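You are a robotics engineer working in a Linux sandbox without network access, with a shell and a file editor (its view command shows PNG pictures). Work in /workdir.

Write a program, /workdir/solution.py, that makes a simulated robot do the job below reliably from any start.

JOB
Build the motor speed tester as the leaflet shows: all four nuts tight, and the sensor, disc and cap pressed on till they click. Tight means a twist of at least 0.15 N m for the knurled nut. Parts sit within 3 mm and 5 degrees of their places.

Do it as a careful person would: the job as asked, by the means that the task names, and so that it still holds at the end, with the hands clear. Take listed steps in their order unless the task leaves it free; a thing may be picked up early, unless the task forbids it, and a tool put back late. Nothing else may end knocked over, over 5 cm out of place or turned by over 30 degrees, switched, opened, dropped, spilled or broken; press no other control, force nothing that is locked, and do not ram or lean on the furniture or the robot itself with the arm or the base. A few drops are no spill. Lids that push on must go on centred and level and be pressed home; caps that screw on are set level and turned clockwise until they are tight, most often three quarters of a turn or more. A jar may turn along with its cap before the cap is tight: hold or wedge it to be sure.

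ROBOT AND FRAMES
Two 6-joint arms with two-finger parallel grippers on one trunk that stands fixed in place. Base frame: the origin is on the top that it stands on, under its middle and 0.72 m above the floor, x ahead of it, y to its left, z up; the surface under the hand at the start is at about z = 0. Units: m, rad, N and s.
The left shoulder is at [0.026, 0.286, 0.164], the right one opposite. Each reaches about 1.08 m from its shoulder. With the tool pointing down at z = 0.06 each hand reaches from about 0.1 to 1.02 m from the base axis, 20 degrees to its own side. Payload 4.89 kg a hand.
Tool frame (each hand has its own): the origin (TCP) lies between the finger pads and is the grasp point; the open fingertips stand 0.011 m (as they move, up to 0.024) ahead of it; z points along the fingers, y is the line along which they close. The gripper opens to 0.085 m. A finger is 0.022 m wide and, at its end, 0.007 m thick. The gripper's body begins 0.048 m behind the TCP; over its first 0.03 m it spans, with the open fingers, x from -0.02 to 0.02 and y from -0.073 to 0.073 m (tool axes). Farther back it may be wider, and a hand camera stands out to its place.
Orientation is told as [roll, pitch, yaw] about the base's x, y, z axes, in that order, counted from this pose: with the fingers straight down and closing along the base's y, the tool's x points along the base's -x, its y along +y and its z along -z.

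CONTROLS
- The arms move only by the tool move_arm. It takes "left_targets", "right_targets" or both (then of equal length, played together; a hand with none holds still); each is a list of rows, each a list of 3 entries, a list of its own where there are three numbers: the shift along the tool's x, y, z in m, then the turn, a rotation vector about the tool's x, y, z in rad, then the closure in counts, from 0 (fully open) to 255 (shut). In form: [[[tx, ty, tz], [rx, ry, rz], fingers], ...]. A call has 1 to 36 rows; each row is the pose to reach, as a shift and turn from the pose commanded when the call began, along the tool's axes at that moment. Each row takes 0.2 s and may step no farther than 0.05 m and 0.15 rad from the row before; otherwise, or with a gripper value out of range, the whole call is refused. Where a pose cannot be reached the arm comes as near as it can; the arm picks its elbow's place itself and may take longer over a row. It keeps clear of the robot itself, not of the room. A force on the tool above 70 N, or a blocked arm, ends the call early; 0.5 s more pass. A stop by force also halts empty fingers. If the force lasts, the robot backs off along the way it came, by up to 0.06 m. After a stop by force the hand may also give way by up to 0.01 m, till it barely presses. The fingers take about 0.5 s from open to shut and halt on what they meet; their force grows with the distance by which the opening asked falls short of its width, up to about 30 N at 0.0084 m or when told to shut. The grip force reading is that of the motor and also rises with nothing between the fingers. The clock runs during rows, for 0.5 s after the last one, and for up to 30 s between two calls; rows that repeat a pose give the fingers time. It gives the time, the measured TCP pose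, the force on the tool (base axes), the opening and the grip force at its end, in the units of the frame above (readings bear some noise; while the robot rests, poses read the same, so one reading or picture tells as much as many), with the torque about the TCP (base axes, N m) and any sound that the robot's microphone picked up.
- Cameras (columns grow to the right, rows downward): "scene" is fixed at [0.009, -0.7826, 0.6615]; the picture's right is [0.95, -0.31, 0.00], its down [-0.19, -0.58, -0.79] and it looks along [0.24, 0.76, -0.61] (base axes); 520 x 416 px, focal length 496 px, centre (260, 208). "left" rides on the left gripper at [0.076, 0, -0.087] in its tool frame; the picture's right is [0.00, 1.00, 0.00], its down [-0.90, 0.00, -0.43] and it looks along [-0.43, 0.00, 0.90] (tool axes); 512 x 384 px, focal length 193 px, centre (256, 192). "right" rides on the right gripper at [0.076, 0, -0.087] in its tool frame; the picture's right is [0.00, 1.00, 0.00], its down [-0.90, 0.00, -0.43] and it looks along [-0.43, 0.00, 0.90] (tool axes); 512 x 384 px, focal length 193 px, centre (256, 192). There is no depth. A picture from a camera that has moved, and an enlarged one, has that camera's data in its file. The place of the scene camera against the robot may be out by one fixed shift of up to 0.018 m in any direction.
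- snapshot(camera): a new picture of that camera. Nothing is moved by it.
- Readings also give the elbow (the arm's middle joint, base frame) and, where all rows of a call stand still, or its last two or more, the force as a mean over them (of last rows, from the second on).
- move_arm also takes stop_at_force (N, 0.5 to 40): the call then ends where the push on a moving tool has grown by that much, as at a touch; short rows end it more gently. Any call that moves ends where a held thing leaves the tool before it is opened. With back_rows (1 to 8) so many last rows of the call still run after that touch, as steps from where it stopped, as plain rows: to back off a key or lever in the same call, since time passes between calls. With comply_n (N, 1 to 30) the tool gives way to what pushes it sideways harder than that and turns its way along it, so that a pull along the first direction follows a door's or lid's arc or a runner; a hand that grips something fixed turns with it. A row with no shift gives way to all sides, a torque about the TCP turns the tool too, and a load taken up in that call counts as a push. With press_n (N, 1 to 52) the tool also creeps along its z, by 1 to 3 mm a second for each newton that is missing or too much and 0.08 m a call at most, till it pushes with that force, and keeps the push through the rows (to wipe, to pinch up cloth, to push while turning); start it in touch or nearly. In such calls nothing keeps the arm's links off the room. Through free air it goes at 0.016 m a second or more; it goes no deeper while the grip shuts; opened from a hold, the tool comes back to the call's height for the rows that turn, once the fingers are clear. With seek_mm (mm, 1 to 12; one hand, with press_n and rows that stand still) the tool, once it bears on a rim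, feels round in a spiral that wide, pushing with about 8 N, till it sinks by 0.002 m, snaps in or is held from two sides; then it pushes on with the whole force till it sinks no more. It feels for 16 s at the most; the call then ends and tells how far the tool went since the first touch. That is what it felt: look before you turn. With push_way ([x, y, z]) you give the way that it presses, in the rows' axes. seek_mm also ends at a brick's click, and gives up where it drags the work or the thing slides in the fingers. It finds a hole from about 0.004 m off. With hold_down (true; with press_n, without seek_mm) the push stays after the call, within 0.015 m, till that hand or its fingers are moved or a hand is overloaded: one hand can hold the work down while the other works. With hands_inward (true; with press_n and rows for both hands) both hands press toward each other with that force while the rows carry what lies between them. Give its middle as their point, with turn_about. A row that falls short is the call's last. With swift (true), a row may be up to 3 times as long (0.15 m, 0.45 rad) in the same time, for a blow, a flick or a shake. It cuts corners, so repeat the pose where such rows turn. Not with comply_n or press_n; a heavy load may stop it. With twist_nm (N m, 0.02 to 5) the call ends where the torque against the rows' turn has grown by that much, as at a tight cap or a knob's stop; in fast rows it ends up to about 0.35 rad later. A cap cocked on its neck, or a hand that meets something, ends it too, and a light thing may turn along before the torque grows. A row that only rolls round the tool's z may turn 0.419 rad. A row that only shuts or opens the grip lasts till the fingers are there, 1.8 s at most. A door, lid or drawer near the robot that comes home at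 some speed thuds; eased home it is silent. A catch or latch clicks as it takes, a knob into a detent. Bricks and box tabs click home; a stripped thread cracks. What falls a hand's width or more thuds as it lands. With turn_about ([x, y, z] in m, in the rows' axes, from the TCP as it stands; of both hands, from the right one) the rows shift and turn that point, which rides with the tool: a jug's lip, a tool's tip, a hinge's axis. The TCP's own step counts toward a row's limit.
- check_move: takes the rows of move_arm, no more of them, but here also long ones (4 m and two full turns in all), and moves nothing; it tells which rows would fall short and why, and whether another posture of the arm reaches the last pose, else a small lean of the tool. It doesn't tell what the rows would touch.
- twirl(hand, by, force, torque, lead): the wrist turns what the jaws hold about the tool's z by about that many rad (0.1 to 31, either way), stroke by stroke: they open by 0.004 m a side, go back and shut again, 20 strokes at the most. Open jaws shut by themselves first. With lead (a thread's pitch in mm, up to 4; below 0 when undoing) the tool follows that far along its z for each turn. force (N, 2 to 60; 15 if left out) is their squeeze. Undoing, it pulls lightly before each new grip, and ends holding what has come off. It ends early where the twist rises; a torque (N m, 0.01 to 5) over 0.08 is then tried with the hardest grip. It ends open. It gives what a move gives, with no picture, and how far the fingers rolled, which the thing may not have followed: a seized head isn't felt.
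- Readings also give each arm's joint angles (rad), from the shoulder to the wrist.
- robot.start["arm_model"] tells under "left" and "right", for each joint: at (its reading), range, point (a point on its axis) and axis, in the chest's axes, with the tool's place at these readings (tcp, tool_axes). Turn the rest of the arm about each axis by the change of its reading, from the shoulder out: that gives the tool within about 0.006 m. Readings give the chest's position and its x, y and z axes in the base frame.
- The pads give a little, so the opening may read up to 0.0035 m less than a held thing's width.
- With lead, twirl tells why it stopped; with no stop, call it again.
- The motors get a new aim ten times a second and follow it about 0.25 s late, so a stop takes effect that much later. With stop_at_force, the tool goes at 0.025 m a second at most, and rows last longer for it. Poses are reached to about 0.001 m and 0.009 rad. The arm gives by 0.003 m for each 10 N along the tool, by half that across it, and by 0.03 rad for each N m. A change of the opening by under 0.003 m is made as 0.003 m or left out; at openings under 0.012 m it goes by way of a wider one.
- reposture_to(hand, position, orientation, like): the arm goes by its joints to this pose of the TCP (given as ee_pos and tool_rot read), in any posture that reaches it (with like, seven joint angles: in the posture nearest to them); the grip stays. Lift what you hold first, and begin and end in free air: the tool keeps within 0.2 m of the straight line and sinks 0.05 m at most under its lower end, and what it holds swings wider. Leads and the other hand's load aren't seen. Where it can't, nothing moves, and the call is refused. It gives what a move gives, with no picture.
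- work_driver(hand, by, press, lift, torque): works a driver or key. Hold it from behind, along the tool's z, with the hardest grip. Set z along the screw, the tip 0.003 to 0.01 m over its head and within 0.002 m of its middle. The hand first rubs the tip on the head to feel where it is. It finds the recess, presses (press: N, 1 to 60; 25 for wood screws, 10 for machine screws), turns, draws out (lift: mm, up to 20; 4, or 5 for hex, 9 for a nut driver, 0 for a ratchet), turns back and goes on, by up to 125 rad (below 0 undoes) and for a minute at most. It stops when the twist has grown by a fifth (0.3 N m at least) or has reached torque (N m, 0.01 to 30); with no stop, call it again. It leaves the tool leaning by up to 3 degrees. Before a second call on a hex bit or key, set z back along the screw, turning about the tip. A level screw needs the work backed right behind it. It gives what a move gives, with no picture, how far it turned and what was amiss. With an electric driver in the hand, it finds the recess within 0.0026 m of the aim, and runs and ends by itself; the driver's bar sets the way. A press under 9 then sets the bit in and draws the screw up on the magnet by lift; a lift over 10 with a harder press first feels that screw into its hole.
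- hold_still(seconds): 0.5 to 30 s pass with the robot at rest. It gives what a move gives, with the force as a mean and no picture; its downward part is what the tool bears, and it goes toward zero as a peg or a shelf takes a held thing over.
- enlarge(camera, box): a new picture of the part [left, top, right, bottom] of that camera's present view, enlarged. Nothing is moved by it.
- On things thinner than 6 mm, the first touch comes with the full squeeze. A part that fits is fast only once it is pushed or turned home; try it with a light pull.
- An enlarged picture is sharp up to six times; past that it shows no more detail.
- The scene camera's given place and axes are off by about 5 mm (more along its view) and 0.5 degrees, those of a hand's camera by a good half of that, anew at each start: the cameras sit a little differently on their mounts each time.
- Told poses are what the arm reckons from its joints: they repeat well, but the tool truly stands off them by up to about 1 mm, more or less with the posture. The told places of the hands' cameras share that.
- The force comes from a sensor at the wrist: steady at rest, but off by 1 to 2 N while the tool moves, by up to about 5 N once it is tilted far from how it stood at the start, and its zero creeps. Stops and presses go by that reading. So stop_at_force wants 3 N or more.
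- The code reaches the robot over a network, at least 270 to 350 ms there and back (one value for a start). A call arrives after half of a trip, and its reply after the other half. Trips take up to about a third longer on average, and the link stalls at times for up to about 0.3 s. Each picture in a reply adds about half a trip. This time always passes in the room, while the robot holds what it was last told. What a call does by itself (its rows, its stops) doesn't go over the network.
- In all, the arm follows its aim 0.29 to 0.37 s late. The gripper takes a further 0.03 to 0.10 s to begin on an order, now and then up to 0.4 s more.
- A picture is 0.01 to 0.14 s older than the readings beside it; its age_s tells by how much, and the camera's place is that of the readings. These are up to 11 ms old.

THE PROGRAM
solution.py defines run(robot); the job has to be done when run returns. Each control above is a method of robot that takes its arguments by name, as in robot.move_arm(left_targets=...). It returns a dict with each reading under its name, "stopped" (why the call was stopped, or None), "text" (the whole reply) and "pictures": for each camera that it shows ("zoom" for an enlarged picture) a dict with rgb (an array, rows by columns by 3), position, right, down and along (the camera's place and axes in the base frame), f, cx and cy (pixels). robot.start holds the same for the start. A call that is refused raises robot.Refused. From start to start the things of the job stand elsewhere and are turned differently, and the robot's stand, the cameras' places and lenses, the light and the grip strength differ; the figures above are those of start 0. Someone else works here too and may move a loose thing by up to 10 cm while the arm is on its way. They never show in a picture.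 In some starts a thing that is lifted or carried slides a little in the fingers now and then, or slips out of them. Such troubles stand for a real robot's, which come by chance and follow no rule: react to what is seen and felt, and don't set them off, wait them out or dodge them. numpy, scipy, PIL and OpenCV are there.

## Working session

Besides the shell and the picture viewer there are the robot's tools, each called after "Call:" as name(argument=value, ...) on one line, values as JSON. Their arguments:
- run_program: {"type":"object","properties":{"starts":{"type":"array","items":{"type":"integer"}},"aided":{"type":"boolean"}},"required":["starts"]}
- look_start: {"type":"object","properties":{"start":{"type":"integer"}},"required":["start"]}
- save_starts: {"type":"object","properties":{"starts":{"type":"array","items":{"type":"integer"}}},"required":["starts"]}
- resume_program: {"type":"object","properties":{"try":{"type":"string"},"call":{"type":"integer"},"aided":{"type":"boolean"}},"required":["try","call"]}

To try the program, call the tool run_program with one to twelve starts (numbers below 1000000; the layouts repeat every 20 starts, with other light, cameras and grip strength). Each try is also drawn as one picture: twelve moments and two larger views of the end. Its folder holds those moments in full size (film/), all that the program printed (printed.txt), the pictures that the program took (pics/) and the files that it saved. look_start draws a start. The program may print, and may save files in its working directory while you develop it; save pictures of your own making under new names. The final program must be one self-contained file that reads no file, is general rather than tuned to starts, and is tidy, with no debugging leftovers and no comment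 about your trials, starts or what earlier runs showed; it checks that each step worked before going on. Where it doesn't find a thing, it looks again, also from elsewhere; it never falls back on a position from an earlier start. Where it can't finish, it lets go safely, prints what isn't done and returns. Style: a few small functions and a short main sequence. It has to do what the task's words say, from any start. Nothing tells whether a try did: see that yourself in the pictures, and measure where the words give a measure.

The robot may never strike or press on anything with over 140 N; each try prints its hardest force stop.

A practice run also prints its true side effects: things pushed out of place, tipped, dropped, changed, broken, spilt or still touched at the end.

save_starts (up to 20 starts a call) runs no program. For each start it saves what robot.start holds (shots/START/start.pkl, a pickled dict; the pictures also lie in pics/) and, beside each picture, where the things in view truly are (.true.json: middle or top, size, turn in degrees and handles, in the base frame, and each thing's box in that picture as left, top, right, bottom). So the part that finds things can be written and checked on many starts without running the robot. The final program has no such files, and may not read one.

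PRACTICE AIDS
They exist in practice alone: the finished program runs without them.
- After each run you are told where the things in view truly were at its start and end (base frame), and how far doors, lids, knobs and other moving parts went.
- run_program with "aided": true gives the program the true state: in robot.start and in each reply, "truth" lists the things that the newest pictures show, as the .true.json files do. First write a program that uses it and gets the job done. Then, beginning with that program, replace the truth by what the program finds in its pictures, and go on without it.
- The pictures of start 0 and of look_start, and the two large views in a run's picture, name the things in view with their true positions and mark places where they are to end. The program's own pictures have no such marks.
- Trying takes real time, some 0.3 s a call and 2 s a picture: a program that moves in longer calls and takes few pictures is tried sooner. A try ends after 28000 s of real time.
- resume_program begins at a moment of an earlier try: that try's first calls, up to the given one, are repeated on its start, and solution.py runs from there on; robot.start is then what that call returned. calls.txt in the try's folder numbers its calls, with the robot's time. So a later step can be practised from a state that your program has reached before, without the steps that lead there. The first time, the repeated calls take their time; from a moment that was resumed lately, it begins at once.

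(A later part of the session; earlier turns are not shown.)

```bash
cd /workdir && wc -l src/* && cat build.sh
```

```text
   79 src/a_geom.py
  222 src/b_shapes.py
  361 src/c_vision.py
  170 src/d_arm.py
  253 src/e_bench.py
  290 src/f_hold.py
  248 src/g_build.py
 1623 total
#!/bin/sh
# [STOP=k] ./build.sh [final | RUN CALL (embed that state for resume_program)] ; STOP=k ends before step k
cd /workdir
if [ "$1" = final ]; then cat src/*.py | grep -v 'robot.note(' > solution.py; else cat src/*.py dev.py > solution.py; fi
if [ -n "$2" ]; then echo "_RESUME=($2,'$(base64 -w0 runs/$1/state_$2.z)')" >> solution.py; fi
if [ -n "$STOP" ]; then echo "_STOP=$STOP" >> solution.py; fi
if [ -n "$EXTRA" ]; then cat $EXTRA >> solution.py; fi
python3 -c "import solution"
```

```bash
cd /workdir && cat src/a_geom.py src/b_shapes.py
```

```text
"""Build the motor speed tester: posts, top plate, nuts, motor, sensor, disc and cap.

One arm does the work while the other stands aside. Every part is found by laying its known
outline over the hand camera's pictures, is measured again in the fingers, and is then set
down by feel. Poses are 4 x 4 matrices in the base frame. A part's origin is the middle of
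its foot; the hand's is the TCP, with z pointing up the fingers and y along their closing.
"""
import re
from contextlib import suppress
from dataclasses import dataclass, field, replace
from functools import cache, partial
from itertools import chain, product

import cv2
import numpy as np
from scipy.spatial import ConvexHull
from scipy.spatial.transform import Rotation

PI = np.pi


class Failed(Exception):
    """A step did not work."""


class OutOfReach(Failed):
    """A move was not begun, because there is no clear way for it."""


# ---------------------------------------------------------------- poses

def pose(x=0.0, y=0.0, z=0.0, yaw=0.0, pitch=0.0, roll=0.0):
    T = np.eye(4)
    T[:3, :3] = Rotation.from_euler("xyz", [roll, pitch, yaw]).as_matrix()
    T[:3, 3] = x, y, z
    return T


def nudge(step):
    """The pose made of a shift (first three) and a rotation vector (last three)."""
    T = np.eye(4)
    T[:3, :3] = cv2.Rodrigues(np.array(step[3:6], float))[0]
    T[:3, 3] = step[:3]
    return T


def step_to(A, B):
    """The shift and rotation vector from pose A to pose B, in the axes of A."""
    T = inv(A) @ B
    return np.r_[T[:3, 3], Rotation.from_matrix(T[:3, :3]).as_rotvec()]


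def inv(T):
    return np.linalg.inv(T)


def moved(T, points):
    return np.asarray(points) @ T[:3, :3].T + T[:3, 3]


def raised(T, dz):
    return pose(z=dz) @ T


def yaw_of(T):
    return np.arctan2(T[1, 0] - T[0, 1], T[0, 0] + T[1, 1])


def tilt_of(T):
    return np.arccos(np.clip(T[2, 2], -1, 1))


def wrap(angle, period=2 * PI):
    return (angle + period / 2) % period - period / 2


def apart(A, B):
    """The level distance between two poses."""
    return np.hypot(*(A[:2, 3] - B[:2, 3]))


# ---------------------------------------------------------------- shapes (drawn in mm)

def ring(radius, x=0, y=0, sides=32):
    angles = np.linspace(0, 2 * PI, sides, endpoint=False)
    return [x, y] + radius / np.cos(PI / sides) * np.c_[np.cos(angles), np.sin(angles)]


def oblong(half_x, half_y, x=0, y=0):
    return [x, y] + np.array([(-1, -1), (1, -1), (1, 1), (-1, 1)]) * [half_x, half_y]


def wrapped(*outlines):
    points = np.vstack(outlines)
    return points[ConvexHull(points).vertices]


def rim(outline, z):
    return np.c_[outline, np.full(len(outline), z)]


def prism(outline, low, high):
    return np.r_[rim(outline, low), rim(outline, high)]


def frame(outline, low, high):
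    """All the edges of a prism."""
    return [rim(outline, low), rim(outline, high)] + [prism([corner], low, high) for corner in outline]


def barrel(radius, low, high):
    """The rims of a cylinder, and its flanks as they show when it lies on its side."""
    return frame(ring(radius), low, high)[:2] + [prism([(0, y)], low, high) for y in (-radius, radius)]


def dotted(loops, spacing):
    """Points along the given closed outlines, and the outline's direction at each."""
    points, ways = [np.zeros((0, 3))], [np.zeros((0, 3))]
    for a, b in [line for loop in loops for line in zip(loop, np.roll(loop, -1, 0))]:
        length = np.linalg.norm(b - a)
        count = max(1, round(length / spacing))
        points.append(np.linspace(a, b, 2 * count + 1)[1::2])
        ways.append(np.tile((b - a) / length, (count, 1)))
    return np.vstack(points) / 1000, np.vstack(ways)


class Shape:
    """Convex blocks that fill a thing, and the closed outlines that a picture shows of it.

    The outlines repeat after a turn by the period. The key is the detail that does not.
    The tint is a strong hue and the height at which it shows. Of a smooth thing only the silhouette counts.
    A long thing may rest on something with one end, and then rolls and leans by up to the angles given.
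    """

    def __init__(self, name, blocks, outlines=(), spacing=3, period=0.0, key=(), tint=None,
                 smooth=False, leans=(0, 0)):
        self.name, self.period, self.tint, self.smooth = name, period, tint, smooth
        self.upright, self.lie, self.kinds = self, pose(), [self]
        hulls = [ConvexHull(block) for block in blocks]
        self.blocks = [hull.points[hull.vertices] / 1000 for hull in hulls]
        self.walls = [np.unique(hull.equations.round(5), axis=0) / [1, 1, 1, 1000] for hull in hulls]
        facets = np.vstack([hull.points[hull.simplices] for hull in hulls])
        skin = np.vstack([dotted(facets, 5)[0], *self.blocks])
        self.skin = skin[np.unique((skin / 0.003).round(), axis=0, return_index=True)[1]]
        self.radius = np.hypot(*skin[:, :2].T).max()
        self.height = skin[:, 2].max()
        self.play = (0.006, 0.006, 0.012 * any(leans), *leans, min(period / 2, 0.006 / self.radius))
        self.edges, self.ways = dotted(outlines, spacing)
        self.key = dotted(key, 0.5)

    def distance(self, points):
        """How far points (in the shape's own axes) lie outside it, at the least."""
        return np.min([(points @ w[:, :3].T + w[:, 3]).max(-1) for w in self.walls], axis=0)


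@dataclass(eq=False)
class Thing:
    shape: Shape
    pose: np.ndarray
    score: float = 0.0
    pivot: np.ndarray = field(default_factory=pose)

    def lowest(self):
        return moved(self.pose, self.shape.skin)[:, 2].min()

    def gap(self, other):
        rough = apart(self.pose, other.pose) - self.shape.radius - other.shape.radius
        if rough > 0.03 + 0.2 * (tilt_of(self.pose) + tilt_of(other.pose)):
            return 0.03
        T = inv(self.pose) @ other.pose
        return min(0.03, self.shape.distance(moved(T, other.shape.skin)).min(),
                   other.shape.distance(moved(inv(T), self.shape.skin)).min())

    def hides(self, points, eye):
        """Which of the points this thing hides from the eye."""
        points, eye = moved(inv(self.pose), points), moved(inv(self.pose), eye)
        hidden = np.zeros(len(points), bool)
        for walls in self.shape.walls:
            start = points @ walls[:, :3].T + walls[:, 3] + 0.0003
            rise = (eye - points) @ walls[:, :3].T + 1e-12
            enter = np.where(rise < 0, -start / rise, 0).max(1)
            leave = np.where(rise > 0, -start / rise, 1).min(1)
            hidden |= (np.maximum(enter, 0) < leave) & (leave < 1)
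        return hidden


class Fallen(Shape):
    """A part as it lies after a fall: spun about its axis, then tilted toward x, both in degrees.

    Its origin is on the table, under the point of its axis that is the given way up from its foot.
    Tipped back by a quarter turn at the most, it takes the shape given first.
    """

    def __init__(self, tipped, spin, tilt, way_up, outlines, key=(), period=2 * PI, leans=(0, 0)):
        part = tipped.upright
        lie = pose(pitch=np.radians(tilt)) @ pose(z=-way_up / 1000, yaw=np.radians(spin))
        lie = raised(lie, -Thing(part, lie).lowest())
        blocks = [1000 * moved(lie, block) for block in part.blocks]
        outlines, key = ([1000 * moved(lie, loop / 1000) for loop in loops] for loops in (outlines, key))
        tint = part.tint and (part.tint[0], 0.02)
        super().__init__(part.name, blocks, outlines, 3 if any(leans) else 1.5, period, key, tint, leans=leans)
        shown = ~Thing(self, pose()).hides(self.edges, np.array([0, 0, 0.3]))
        self.edges, self.ways = self.edges[shown], self.ways[shown]
        self.upright, self.lie, self.tipped = part, lie, tipped
        part.kinds.append(self)


def gap(these, those):
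    return min([a.gap(b) for a in these for b in those], default=0.03)


def stripe(index):
    angles = (index + 0.75) * PI / 12 + np.array([-1, -1, 1, 1]) * 0.0675
    return np.c_[np.cos(angles), np.sin(angles)] * np.array([33, 44.25, 44.25, 33])[:, None]


STUDS = [(x, y) for x in (-80, 80) for y in (-25, 25)]
PEGS = [(x, y) for x in (-22, 22) for y in (-22, 22)]
PLATE_RIM = np.array([(94, 37), (66, 37), (66, 29), (-66, 29), (-66, 37), (-94, 37)])
FLANGE = wrapped(ring(19.9), ring(5.3, 0, 23.5, 16), ring(5.3, 0, -23.5, 16))

BASE = Shape("base",
             [prism(oblong(100, 42), 0, 13)] + [prism(ring(3, *p, 8), 13, 119) for p in STUDS],
             [rim(oblong(99.9, 41.9), 13)] + [rim(ring(2, *p, 12), 120) for p in STUDS],
             spacing=5, period=PI)
POST = Shape("post", [prism(oblong(7.5, 7.5), 0, 90)],
             [rim(oblong(7.35, 7.35), 90), rim(ring(3.75, sides=16), 90)], spacing=1.5, period=PI / 2)
BOARD = Shape("peg board", [prism(oblong(40, 40), 0, 8), prism(oblong(25, 25), 8, 26)],
              [rim(oblong(40, 40), 8)], period=PI / 2)
PLATE = Shape("top plate",
              [prism(oblong(66, 29), 0, 8), prism(oblong(14, 37, 80), 0, 8),
               prism(oblong(14, 37, -80), 0, 8), prism(oblong(2, 26), 8, 15)],
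              [rim(np.r_[PLATE_RIM, -PLATE_RIM], 8), rim(ring(19), 8)]
              + [rim(ring(3.55, *p, 12), 8) for p in STUDS],
              spacing=4, period=PI, key=[rim(oblong(4.3, 10.3, -39), 8)], leans=(0.03, 0.1))
NUT = Shape("nut", [prism(ring(8), 0, 3.5), prism(ring(11), 3.5, 14)],
            [rim(ring(10.25), 14), rim(ring(3.3, sides=16), 14)], tint=(47, 0.014))
MOTOR = Shape("motor",
              [prism(ring(17), 0, 46), prism(ring(18), 46, 69), prism(FLANGE, 69, 74),
               prism(ring(7.75, sides=12), 74, 86), prism(ring(5, sides=12), 86, 117)],
              [rim(FLANGE, 74.2), rim(ring(2.4, 0, 23.5, 12), 74.2), rim(ring(2.4, 0, -23.5, 12), 74.2),
               rim(ring(7.85, sides=24), 86.2)], period=PI,
              key=[rim([(-3.8, 3), (3.8, 3)], 117.6)], tint=(42, 0.08))
SENSOR = Shape("sensor", [prism(oblong(11, 14), 7, 19), prism(oblong(4, 10), 0, 7)],
               [rim(oblong(11, 14), 19), rim(oblong(3, 3, 0, 5), 20), rim(oblong(3, 3, 0, -5), 20)],
               spacing=2, period=PI, tint=(145, 0.019))
DISC = Shape("disc", [prism(ring(46, sides=24), 0, 3.7), prism(ring(12.5, sides=16), 3.7, 18)],
             [rim(stripe(k), 3.7) for k in range(24)], spacing=6, period=PI / 12,
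             key=[rim([(-3.8, 3.45), (3.8, 3.45)], 18), rim(np.minimum(ring(5.35), [9, 3.45]), 18)])
CAP = Shape("cap", [prism(ring(12.9), 0.5, 18.3)], [rim(ring(12.9), 18.3), rim(ring(12.9), 0.5)],
            tint=(0, 0.018), smooth=True)

POST_DOWN = Fallen(POST, 0, 90, 45, [np.array([(-7.5, y, 45 + z) for y, z in oblong(7.4, 45)])],
                   period=PI, leans=(0.06, 0.2))
MOTOR_DOWN = Fallen(MOTOR, 0, 88, 80, barrel(17, 0, 16) + barrel(17, 16, 46)[2:] + barrel(17.8, 46, 69)
                    + barrel(20, 69, 74)[:2] + barrel(7.75, 74, 86) + barrel(5, 86, 116.5)[1:], leans=(0, 0.15))
NUT_LEANING = Fallen(NUT, 0, 49, 8.5, barrel(10.5, 3.7, 14) + [rim(ring(3.3, sides=16), 14)])
NUT_DOWN = Fallen(NUT, 0, 90, 8.5, barrel(10.8, 3.7, 14) + barrel(7.9, 0, 3.2))
NUT_OVER = Fallen(NUT_DOWN, 0, 180, 0, [rim(ring(10.8), 5), rim(ring(3.3, sides=16), 0)],
                  [rim(ring(9.2), 2.5)], period=0)
CAP_DOWN = Fallen(CAP, 0, 90, 9.5, barrel(12.9, 0.1, 18.9) + [rim(ring(13), 15.5)])
CAP_OVER = Fallen(CAP_DOWN, 0, 180, 0, [rim(ring(12.9), 0.5), rim(ring(5.2), 0.5)],
                  [rim(ring(4, 5), 0.5)], period=0)
SENSOR_EDGES = (frame(oblong(11, 14), 7, 19) + frame(oblong(4, 10), 1, 7)
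                + [rim(oblong(3, 3, 0, y), 20) for y in (-5, 5)])
SENSOR_LEANING, SENSOR_DOWN, SENSOR_STEEP, SENSOR_ON_END = (
    Fallen(SENSOR, spin, tilt, 13, SENSOR_EDGES) for spin, tilt in ((0, 40), (0, 90), (90, 54), (90, 90)))
SENSOR_OVER = Fallen(SENSOR_DOWN, 0, 180, 13, SENSOR_EDGES, period=PI)
OVERTURNED = {NUT: NUT_OVER, CAP: CAP_OVER}  # their outlines are much like those of the upright parts

PATCH = Shape("table", [prism(oblong(90, 90), 0, 1)], [rim(oblong(90, 90), 0)], spacing=90)
LEAFLET = Shape("leaflet",
                [np.array([(x, y, z) for y in (-210, 210) for x, z in ((0, 0), (193, 265), (193, 0))])],
                [np.array([(0, -210, 0), (0, 210, 0), (193, 210, 265), (193, -210, 265)])], spacing=10)
WALL = Shape("wall", [prism(oblong(100, 1000, 300), 0, 700)])  # seen from a leaflet's foot
TRUNK = Shape("trunk", [prism(oblong(80, 300, -60), 0, 600)])
COLUMN = Shape("arm's foot", [prism(ring(76, sides=16), 0, 25), prism(ring(62, sides=16), 25, 235)])
HOUSING = Shape("arm's shoulder",
                [np.r_[prism(ring(66, sides=12), 0, 165), prism(ring(35, sides=12), 0, 205)]])
UPPER_ARM = Shape("upper arm", [prism(ring(52, sides=8), z, z + 100) for z in range(0, 400, 100)])


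def tip_length(opening):
    """How far the fingertips stand ahead of the TCP."""
    return 0.057 * np.sqrt(1 - (opening / 0.114 - 0.104) ** 2) - 0.0329


@cache
def gripper(opening):
    """The hand's shape at an opening given in mm."""
    w, tip = opening / 2, -1000 * tip_length(opening / 1000)
    finger = [[(11, w, tip), (11, w + 7.5, tip), (11, w + 13, tip + 7), (11, w + 13, tip + 38),
               (11, w, tip + 38)],
              [(14, w + 8, tip + 20), (14, w + 14, tip + 20), (20, w + 34, tip + 45), (20, w, tip + 38),
               (20, 63 + w / 3, 65 + w * 0.7), (20, 30, 105), (20, 12, 60)]]
    blocks = [np.r_[np.multiply(part, [1, side, 1]), np.multiply(part, [-1, side, 1])]
              for part in finger for side in (-1, 1)]
    return Shape("hand", blocks + [
        prism(oblong(20, 30), 49, 103), prism(oblong(37, 30), 75, 103),
        prism(ring(46, sides=12), 103, 300),
        prism(oblong(13, 18, 43), 85, 125), prism(oblong(31, 14, -68), 84, 120)])
```

```bash
cd /workdir && cat src/d_arm.py
```

```text
# ---------------------------------------------------------------- the arm

FULL_OPENING = 0.085
TO_TOOL = np.array([-1, 1, -1, -1, 1, -1])
JITTER = np.diag([0.0003] * 3 + [0.003] * 3) ** 2


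class Arm:
    """One arm, moved to absolute poses of its hand."""

    def __init__(self, robot, side):
        self.robot, self.side = robot, side
        self.sign = 1 if side == "right" else -1
        self.shoulder = np.add(robot.start["chest position"],
                               robot.start["arm_model"][side]["point"][0])
        self.reply, self.sounds, self.opening = robot.start, [], FULL_OPENING
        self.aim, self.doubt = self.hand, JITTER

    def read(self, name):
        return self.reply[f"{self.side}_{name}"]

    @property
    def hand(self):
        return pose(*self.read("ee_pos"), *self.read("tool_rot")[::-1])

    def posture(self, H):
        """The arm's heading, its wrist's roll, its upper arm's lean and its last joints; None out of reach."""
        wrist = moved(H, [0, 0, 0.242]) - self.shoulder
        if np.hypot(*wrist[:2]) < 0.15:
            return None
        heading = (np.arctan2(wrist[1], wrist[0])
                   - self.sign * np.arcsin(0.134 / np.hypot(*wrist[:2])))
        across = np.array([-np.sin(heading), np.cos(heading), 0])
        ahead = np.cross(across, H[:3, 2])
        ahead /= np.linalg.norm(ahead)
        roll = np.arctan2(-ahead @ H[:3, 1], ahead @ H[:3, 0])
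        fold = wrist - 0.1 * ahead - 0.134 * self.sign * across
        span = np.linalg.norm(fold)
        if not 0.15 < span < 0.8:
            return None
        lean = (np.arctan2(fold @ np.cross(across, [0, 0, 1]), fold[2])
                - np.arccos((0.425 ** 2 + span ** 2 - 0.392 ** 2) / (2 * 0.425 * span)))
        elbow, cap = moved(pose(yaw=heading, pitch=lean), [0, 0, 0.425]), fold - 0.04 * self.sign * across
        return heading, roll, lean, self.shoulder + [elbow, cap, wrist - 0.1 * ahead, wrist]

    def body(self, H):
        """The arm's foot, its shoulder, which swings low over the table, and its upper arm."""
        heading, _, lean, _ = self.posture(H)
        joint = pose(*self.shoulder, heading)
        return [Thing(COLUMN, pose(*self.shoulder[:2])),
                Thing(HOUSING, joint @ pose(roll=-self.sign * PI / 2)),
                Thing(UPPER_ARM, joint @ pose(y=0.134 * self.sign, pitch=lean))]

    def reaches(self, H):
        """Whether the arm takes this pose without meeting a stop or itself."""
        posture = self.posture(H)
        return (posture is not None and abs(posture[1]) < 2.8 and posture[2] > -0.88
                and all(Thing(gripper(40), H).gap(link) > margin
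                        for link, margin in zip(self.body(H), (0.015, 0.022, 0.022))))

    def stays_clear(self, H, things):
        """Whether the forearm and the wrist keep off all these things."""
        joints = self.posture(H)[3]
        points = np.linspace(joints[:-1], joints[1:], 6).reshape(-1, 3)
        tall = [thing for thing in things if thing.pose[2, 3] + thing.shape.height > points[:, 2].min() - 0.08]
        return all(thing.shape.distance(moved(inv(thing.pose), points)).min() > 0.075
                   for thing in tall if thing.shape is not TRUNK)

    def swings_clear(self, H, things):
        """Whether the shoulder passes all these things as the arm swings outward to H."""
        for thing in things:
            if apart(thing.pose, pose(*self.shoulder)) < 0.22 + thing.shape.radius:
                x, y, z = (moved(thing.pose, thing.shape.skin) - [*self.shoulder[:2], 0]).T
                radius = np.maximum(np.hypot(x, y), 0.07)
                limits = self.sign * np.arctan2(y, x) - np.arccos(0.07 / radius)
                if np.any((radius < 0.215) & (z > 0.085) & (limits > self.sign * self.posture(H)[0])):
                    return False
        return True

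    def route(self, A, B):
        """Poses from A to B: straight, but wide of the shoulder and of the wrist's stop."""
        def spell(H):
            x, y, z = H[:3, 3] - self.shoulder
            heading, roll, *_ = self.posture(H) or (np.arctan2(y, x), 0)
            yaw = heading + roll + wrap(yaw_of(H) - heading - roll)
            lean = Rotation.from_matrix((H @ pose(yaw=-yaw))[:3, :3]).as_rotvec()
            return np.r_[x, y, z, lean, yaw]

        line = np.linspace(spell(A), spell(B), 400)
        radius = np.hypot(line[:, 0], line[:, 1])
        wide = np.minimum(np.linspace(radius[0], radius[-1], 400), 0.3)
        line[:, :2] *= np.maximum(1, wide / radius)[:, None]
        steps = np.diff(line, axis=0)
        cost = np.maximum(np.linalg.norm(steps[:, :3], axis=1) / 0.044,
                          np.linalg.norm(steps[:, 3:], axis=1) / 0.13).cumsum()
        marks = np.linspace(0, cost[-1], int(cost[-1]) + 2)[1:]
        return [pose(*self.shoulder) @ nudge(p) @ pose(yaw=p[6])
                for p in line[1 + np.searchsorted(cost, marks)]]

    def rows(self, path):
        closure = int(round(255 * (1 - self.opening / FULL_OPENING)))
        steps = [step_to(self.aim, H) * TO_TOOL for H in path]
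        return {f"{self.side}_targets": [[list(s[:3]), list(s[3:]), closure] for s in steps]}

    def hear(self, reply, wanted=None):
        """Take in a reply, and reckon from it the pose that the arm now aims at."""
        self.reply = reply
        self.sounds += re.findall("heard: (.*)", reply["text"])
        if "left the tool" in (reply["stopped"] or ""):
            self.aim, self.doubt = self.hand, JITTER
            raise Failed("the part slipped out of the fingers")
        if wanted is None or np.any(abs(step_to(wanted, self.hand)) > [0.003] * 3 + [0.03] * 3):
            self.aim, self.doubt = self.hand, JITTER
            return False
        back = inv(wanted) @ self.aim
        carry = np.kron(np.eye(2), back[:3, :3])
        carry[:3, 3:] = np.cross(back[:3, 3], back[:3, :3], axis=0)
        doubt = carry @ self.doubt @ carry.T + 0.01 * JITTER
        gain = doubt @ inv(doubt + JITTER)
        self.aim, self.doubt = wanted @ nudge(gain @ step_to(wanted, self.hand)), doubt - gain @ doubt
        return True

    def follow(self, path, **options):
        """Play a path; tell whether it ran to its end."""
        while path:
            part, path = path[:30], path[30:]
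            reply = self.robot.move_arm(**self.rows(part + part[-1:]), **options)
            if not self.hear(reply, None if reply["stopped"] else part[-1]):
                return False
        return True

    def press(self, force, **options):
        """Push down with this force."""
        down = list(-self.aim[2, :3] * TO_TOOL[:3])
        self.hear(self.robot.move_arm(**self.rows([self.aim] * 4), press_n=force, push_way=down, **options))

    def straight(self, H, row=0.04, **options):
        step = step_to(self.aim, H)
        count = int(max(np.linalg.norm(step[:3]) / row, np.linalg.norm(step[3:]) / 0.135)) + 1
        path = [self.aim @ nudge(step * k / count) for k in range(1, count + 1)]
        return self.follow(path, **options)

    def set_fingers(self, opening):
        self.opening = min(opening, FULL_OPENING)
        self.follow([self.aim])

    def way(self, H, height, wide=0.0):
        """The poses up to the given height, along it no nearer the arm's axis than wide, and down to H."""
        def outward(P):
            line = P[:2, 3] - self.shoulder[:2]
            return pose(*line * max(0, wide / np.hypot(*line) - 1)) @ P

        top = max(height, H[2, 3])
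        A, B = raised(self.aim, max(0, top - self.aim[2, 3])), raised(H, top - H[2, 3])
        return [[P for ends in zip(leg, leg[1:]) if abs(step_to(*ends)).max() > 1e-4 for P in self.route(*ends)]
                for leg in ([self.aim, A], [A, outward(A), outward(B), B], [B, H])]

    def travel(self, path):
        if not self.follow(path) and (self.reply["stopped"] or apart(self.aim, path[-1]) > 0.03):
            raise Failed("the arm did not get there")

    def stand_aside(self):
        """Draw the hand in and swing it out to the arm's own side."""
        rest = pose(*self.shoulder[:2], 0.35, -1.4 * self.sign) @ pose(0.485 - 0.065 * self.sign)
        if apart(self.aim, rest) > 0.02:
            line = self.aim[:2, 3] - self.shoulder[:2]
            for H in pose(*self.shoulder[:2] + 0.42 * line / np.hypot(*line), 0.35), rest:
                self.travel(sum(self.way(H, 0.35), []))
```

```bash
cd /workdir && cat src/e_bench.py
```

```text
# ---------------------------------------------------------------- the bench

CAMERA = pose(-0.076, 0, 0.087)
TURNS = np.arange(24) * PI / 12
SAFE_Z = 0.145
STATIONS = (0.24, -0.29), (0.44, -0.29), (0.44, 0), (0.24, 0), (0.44, 0.29), (0.24, 0.29)
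PARTS = {BOARD: 1, PLATE: 1, NUT: 4, MOTOR: 1, SENSOR: 1, DISC: 1, CAP: 1}
SMALL = NUT, SENSOR, CAP
CONVINCING = {POST: (0.7, PLAIN), MOTOR: (SEEN, SEEN)}  # in one picture and in two close ones


class Bench:
    """The working arm, its camera, and all that is known to stand on the table."""

    def __init__(self, robot):
        self.robot, self.mount = robot, np.zeros(6)
        self.middle = find_mat(View(robot.start["pictures"]["scene"], np.zeros(6)))
        sides = ("left", "right") if self.middle > 0 else ("right", "left")
        self.arm, self.idle = (Arm(robot, side) for side in sides)
        self.lens = View(robot.start["pictures"][self.arm.side], self.mount)
        self.lens.told = inv(self.arm.hand) @ self.lens.told
        self.scenery, self.loose, self.tester, self.held = [], [], [], None
        self.hazards, self.failed, self.survey, self.view, self.rounds = [], [], None, None, 0
        self.marks, self.changes, self.source = 1.0, [], None

    def things(self, but=None):
        return [thing for thing in self.scenery + self.loose + self.tester if thing is not but]

    def deck(self):
        """The part that tells best where the tester stands."""
        return [thing for thing in self.tester if thing.shape in (BASE, PLATE)][-1]

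    def load(self, H):
        """What the hand holds, with the hand at H."""
        return [replace(self.held, pose=H @ self.held.pose)] if self.held else []

    def fingers(self, H):
        return Thing(gripper(round(1000 * max(self.arm.opening, self.arm.read("opening")))), H)

    def clearance(self, H):
        return gap([self.fingers(H)] + self.load(H), self.things())

    def allows(self, H):
        """Whether the arm, with its load, can take this pose."""
        return (self.arm.reaches(H) and gap(self.load(H), self.arm.body(H)) > 0.02
                and self.arm.stays_clear(H, self.things())
                and self.arm.swings_clear(H, self.loose + self.tester + self.hazards))

    def go(self, H):
        """Travel to H, high and wide enough for the hand and its load to clear everything."""
        hang, ways = max([0.025] + [-part.lowest() for part in self.load(pose())]), []
        for top, wide in product(np.arange(SAFE_Z, 0.3, 0.025) + hang, (0, 0.3, 0.42)):
            up, level, down = self.arm.way(H, top, wide)
            room = np.array([self.clearance(P) for P in level])
            if np.all(room > 0):
                ways.append((sum(room < 0.015) + sum(not self.allows(P) for P in level), up + level + down))
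                if not ways[-1][0]:
                    break
        if not ways:
            raise OutOfReach("there is no clear way for the hand")
        self.arm.travel(min(ways, key=lambda way: way[0])[1])

    def look(self, thing=None, margin=0.012):
        """A picture from the hand; enlarged on the thing, if one is given."""
        arm = self.arm
        if thing is None:
            picture = self.robot.snapshot(camera=arm.side)["pictures"][arm.side]
        else:
            points = moved(inv(arm.hand) @ thing.pose, thing.shape.edges)
            at, size = self.lens.pixels(points), np.array(self.lens.clear.shape[::-1])
            pad = margin * self.lens.focal / self.lens.depth(points).mean()
            half = np.clip(np.ptp(at, axis=0) / 2 + pad, size / 12, size / 2)
            middle = np.clip((at.min(0) + at.max(0)) / 2, half, size - half)
            box = [int(side) for side in np.r_[middle - half, middle + half]]
            picture = self.robot.enlarge(camera=arm.side, box=box)["pictures"]["zoom"]
        hand = Thing(gripper(max(0, round(1000 * arm.read("opening")) - 2)), arm.hand)
        return View(picture, self.mount, [hand] + arm.body(arm.hand))

    def viewpoint(self, thing, roll=0.0, rise=0.0, aside=0.0):
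        """A free pose of the hand, with about that roll, whose camera looks down on the thing."""
        top = moved(thing.pose, [0, 0, thing.shape.height])
        height = rise + max(0.26 - top[2], 0.14, 2 * thing.shape.radius)
        options = []
        for yaw, lean, up in product(TURNS, (0, 0.2, 0.4, 0.6), (0, 0.1)):
            H = pose(*top, yaw, lean) @ pose(-0.1 * height, aside, height + up) @ inv(CAMERA)
            if self.arm.posture(H):
                options.append((4 * lean + 30 * up + abs(self.arm.posture(H)[1] - roll), H))
        for _, H in sorted(options, key=lambda option: option[0]):
            if self.allows(H) and self.clearance(H) > 0.02:
                return H
        raise OutOfReach(f"there is no place from which to look at the {thing.shape.name}")

    def spot(self, thing, spread=None, margin=0.012):
        """The thing where a new picture from here shows it, or None."""
        self.view = self.look(thing, margin)
        seen = measure(thing, [self.view], spread, self.things(but=thing) + self.load(self.arm.hand))
        if seen.score > SEEN and (not seen.shape.smooth or self.view.shows_colour(seen)):
            return seen

    def inspect(self, thing, spread=None):
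        """The thing where it is seen from close above, if need be from two sides, or None."""
        for roll, aside in (0, 0), (1.6, 0.04):
            self.go(self.viewpoint(thing, roll, aside=aside))
            if seen := self.spot(thing, spread, 0.03 if thing.shape.radius < 0.04 else 0.012):
                return seen

    def place_tester(self, deck):
        """Move the whole tester along with its deck."""
        shift = deck.pose @ inv(self.deck().pose)
        if abs(yaw_of(shift)) > PI / 2:
            shift = deck.pose @ pose(yaw=PI) @ inv(self.deck().pose)
        for thing in self.tester:
            thing.pose = shift @ thing.pose

    def follow_tester(self):
        deck = self.spot(self.deck(), (0.004, 0.004, 0, 0, 0, 0.03))
        if not deck:
            raise Failed("the tester is not where it was")
        self.place_tester(deck)

    def calibrate_on(self, thing):
        views = []
        for stance in (0, 0.1, 0), (-1.6, 0, 0), (0, 0, 0.07), (0, 0, -0.07), (1.6, 0, 0):
            self.go(self.viewpoint(thing, *stance))
            views.append(self.look(thing, 0.02))
        calibrate(thing, views)

    def look_round(self):
        """Picture the table from the robot's middle outward, as far as the shoulder swings clear."""
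        views, shift = [], 0.03 * np.sin(np.array([2, 1]) * self.rounds)
        self.rounds += 1
        for x, y in STATIONS + shift:
            hands = [pose(x - back, self.middle - self.arm.sign * y, 0.38, 0, 0.18) @ inv(CAMERA)
                     for back in (0, 0.04, 0.08)]
            for H in [H for H in hands if self.allows(H) and self.clearance(H) > 0.015][:1]:
                self.go(H)
                views.append(self.look())
                views[-1].mask(views[-1].cover + self.load(H))
                near = Survey(views, self.arm.shoulder[1], 0.206, (0.246, 0.4))
                self.hazards = [thing for shape, least in ((BASE, 0.42), (MOTOR, 0.5))
                                for thing in near.candidates(shape, 1) if thing.score > least]
        if not self.scenery:
            leaflets = find_leaflets(views, self.middle)
            wall = Thing(WALL, pose(np.median([leaflet.pose[0, 3] for leaflet in leaflets] or [0.45])))
            self.scenery = [wall, Thing(TRUNK, pose())] + self.idle.body(self.idle.hand) + leaflets
        for view in views:
            view.mask(self.scenery[2:])
        return views

    def find_base(self, views):
        for guess in Survey(views, self.middle).candidates(BASE, 4):
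            if base := self.inspect(guess, (0.01, 0.01, 0.008, 0, 0, 0.06)):
                self.tester = [Thing(BASE, pose(*base.pose[:2, 3], 0, yaw_of(base.pose)))]
                return self.calibrate_on(self.deck())
        raise Failed("the base is not to be seen")

    def find_tester(self, views):
        """Look for the tester where it stood and then nearby. A part lying on it may hide it."""
        deck, before = self.deck(), replace(self.deck())
        guesses = Survey(views, self.middle).candidates(deck.shape, 2, [deck.pose[2, 3].round(3)])
        for guess in [before] + [guess for guess in guesses if apart(guess.pose, deck.pose) < 0.15]:
            self.place_tester(guess)
            seen = self.inspect(deck, (0.01, 0.01, 0, 0, 0, 0.06))
            if seen and (guess is before or seen.score > SURE):
                return self.place_tester(seen)
        self.place_tester(before)

    def take_stock(self):
        """Look round, find the tester, and list the parts that lie loose and the places that changed."""
        hand, views = self.arm.hand, self.look_round()
        posts = [part for part in self.loose if part.shape is POST and part.pose[2, 3] < 0.004]
        self.loose = []
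        (self.find_tester if self.tester else self.find_base)(views)
        for view in views:
            view.mask(self.tester)
        self.survey, self.hazards = Survey(views, self.middle), []
        self.changes = sorted(self.survey.changes(self.marks), key=partial(apart, hand))
        self.marks = np.minimum(self.marks, self.survey.marks())
        taken = [thing.shape.upright for thing in self.tester + self.load(pose())]
        for shape, count in PARTS.items():
            self.loose += self.survey.candidates(shape, count - taken.count(shape))
        if taken.count(POST) < 4:
            self.loose += posts + [Thing(POST, self.loose[0].pose @ pose(x / 1000, y / 1000, 0.008))
                                   for x, y in PEGS]

    def picture(self, thing, aside=0.0):
        self.go(self.viewpoint(thing, aside=aside))
        self.view = self.look(thing, 0.02)
        return self.view

    def recognise(self, shape, place):
        """Such a part, standing or fallen, where close pictures show one about this place; or None."""
        view = self.picture(Thing(PATCH, pose(*place[:2, 3])))
        on_plate = self.deck().shape is PLATE and apart(place, self.deck().pose) < 0.15
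        floors = (0.0, 0.012, 0.112) if on_plate else (0.0, 0.012)
        guesses = Survey([view], place[1, 3], place[0, 3], (0.07, 0.07)).guesses(shape, floors)
        least, enough = CONVINCING.get(shape, (0.5, 0.6))
        rough = [fit for fit in self.possible(likeliest(guesses, [view], self.tester)) if fit.score > least]
        while rough:
            first = max(rough, key=lambda fit: fit.score - 5 * apart(fit.pose, place))
            here = [fit for fit in rough if apart(fit.pose, first.pose) < 0.02]
            rough = [fit for fit in rough if fit not in here]
            views = [self.picture(here[0], aside) for aside in (0.04, -0.04)]
            fits = self.possible(likeliest(variants(here[0]) if shape in SMALL else here[:5], views, self.tester))
            if fits and fits[0].score > enough and (shape not in SMALL or any(v.stands_out(fits[0]) for v in views)):
                return self.enlist(fits[0])

    def possible(self, fits):
        """Those fits whose middle lies outside the tester."""
        return [fit for fit in fits if all(
            part.shape.distance(moved(inv(part.pose) @ fit.pose, fit.shape.skin.mean(0))) > 0.002
            for part in self.tester)]

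    def find(self, part):
        """A part that is believed to lie loose, as it is seen from close by; None if it is not there."""
        self.loose = [thing for thing in self.loose if thing is not part]
        with suppress(OutOfReach):
            seen, shape = self.inspect(part), part.shape.upright
            if seen and (seen.score > PLAIN or len(shape.kinds) == 1):
                return self.enlist(seen)
            return self.recognise(shape, part.pose)

    def enlist(self, part):
        """List a part that the last picture shows, turned and the way up that its key tells."""
        shape = part.shape.upright
        if part.pose[2, 3] < 0.003 and tilt_of(part.pose) < 0.06:
            part.pose = pose(*part.pose[:2, 3], 0, yaw_of(part.pose))
        if shape in OVERTURNED and part.shape in (shape, OVERTURNED[shape]):
            over = replace(part, shape=OVERTURNED[shape])
            part.shape = over.shape if self.view.mottled(over) else shape
        elif part.shape in (PLATE, MOTOR, DISC):
            poses, merits = key_merits(part, [self.view])
            part.pose = poses[merits.argmax()]
        self.loose = [part] + [thing for thing in self.loose if thing.shape.upright is not shape
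                               or shape in (POST, NUT) and apart(thing.pose, part.pose) > 0.012]
        return part

    def strays(self, shape):
        """The parts of this shape that lie where the table has changed, or on the tester."""
        for place in self.changes + [self.deck().pose @ pose(x) for x in (-0.05, 0.05)]:
            with suppress(OutOfReach):
                yield self.recognise(shape, place)

    def find_all(self, shape, fell):
        """The loose parts of this shape, one by one. After a fall, the places that changed come first."""
        def others():
            yield from (self.find(guess) for guess in self.survey.candidates(shape, 3) if guess.score > 0.3)

        known = (self.find(part) for part in list(self.loose) if part.shape.upright is shape)
        strays = self.strays(shape)
        return filter(None, chain(strays, known, others()) if fell else chain(known, others(), strays))
```

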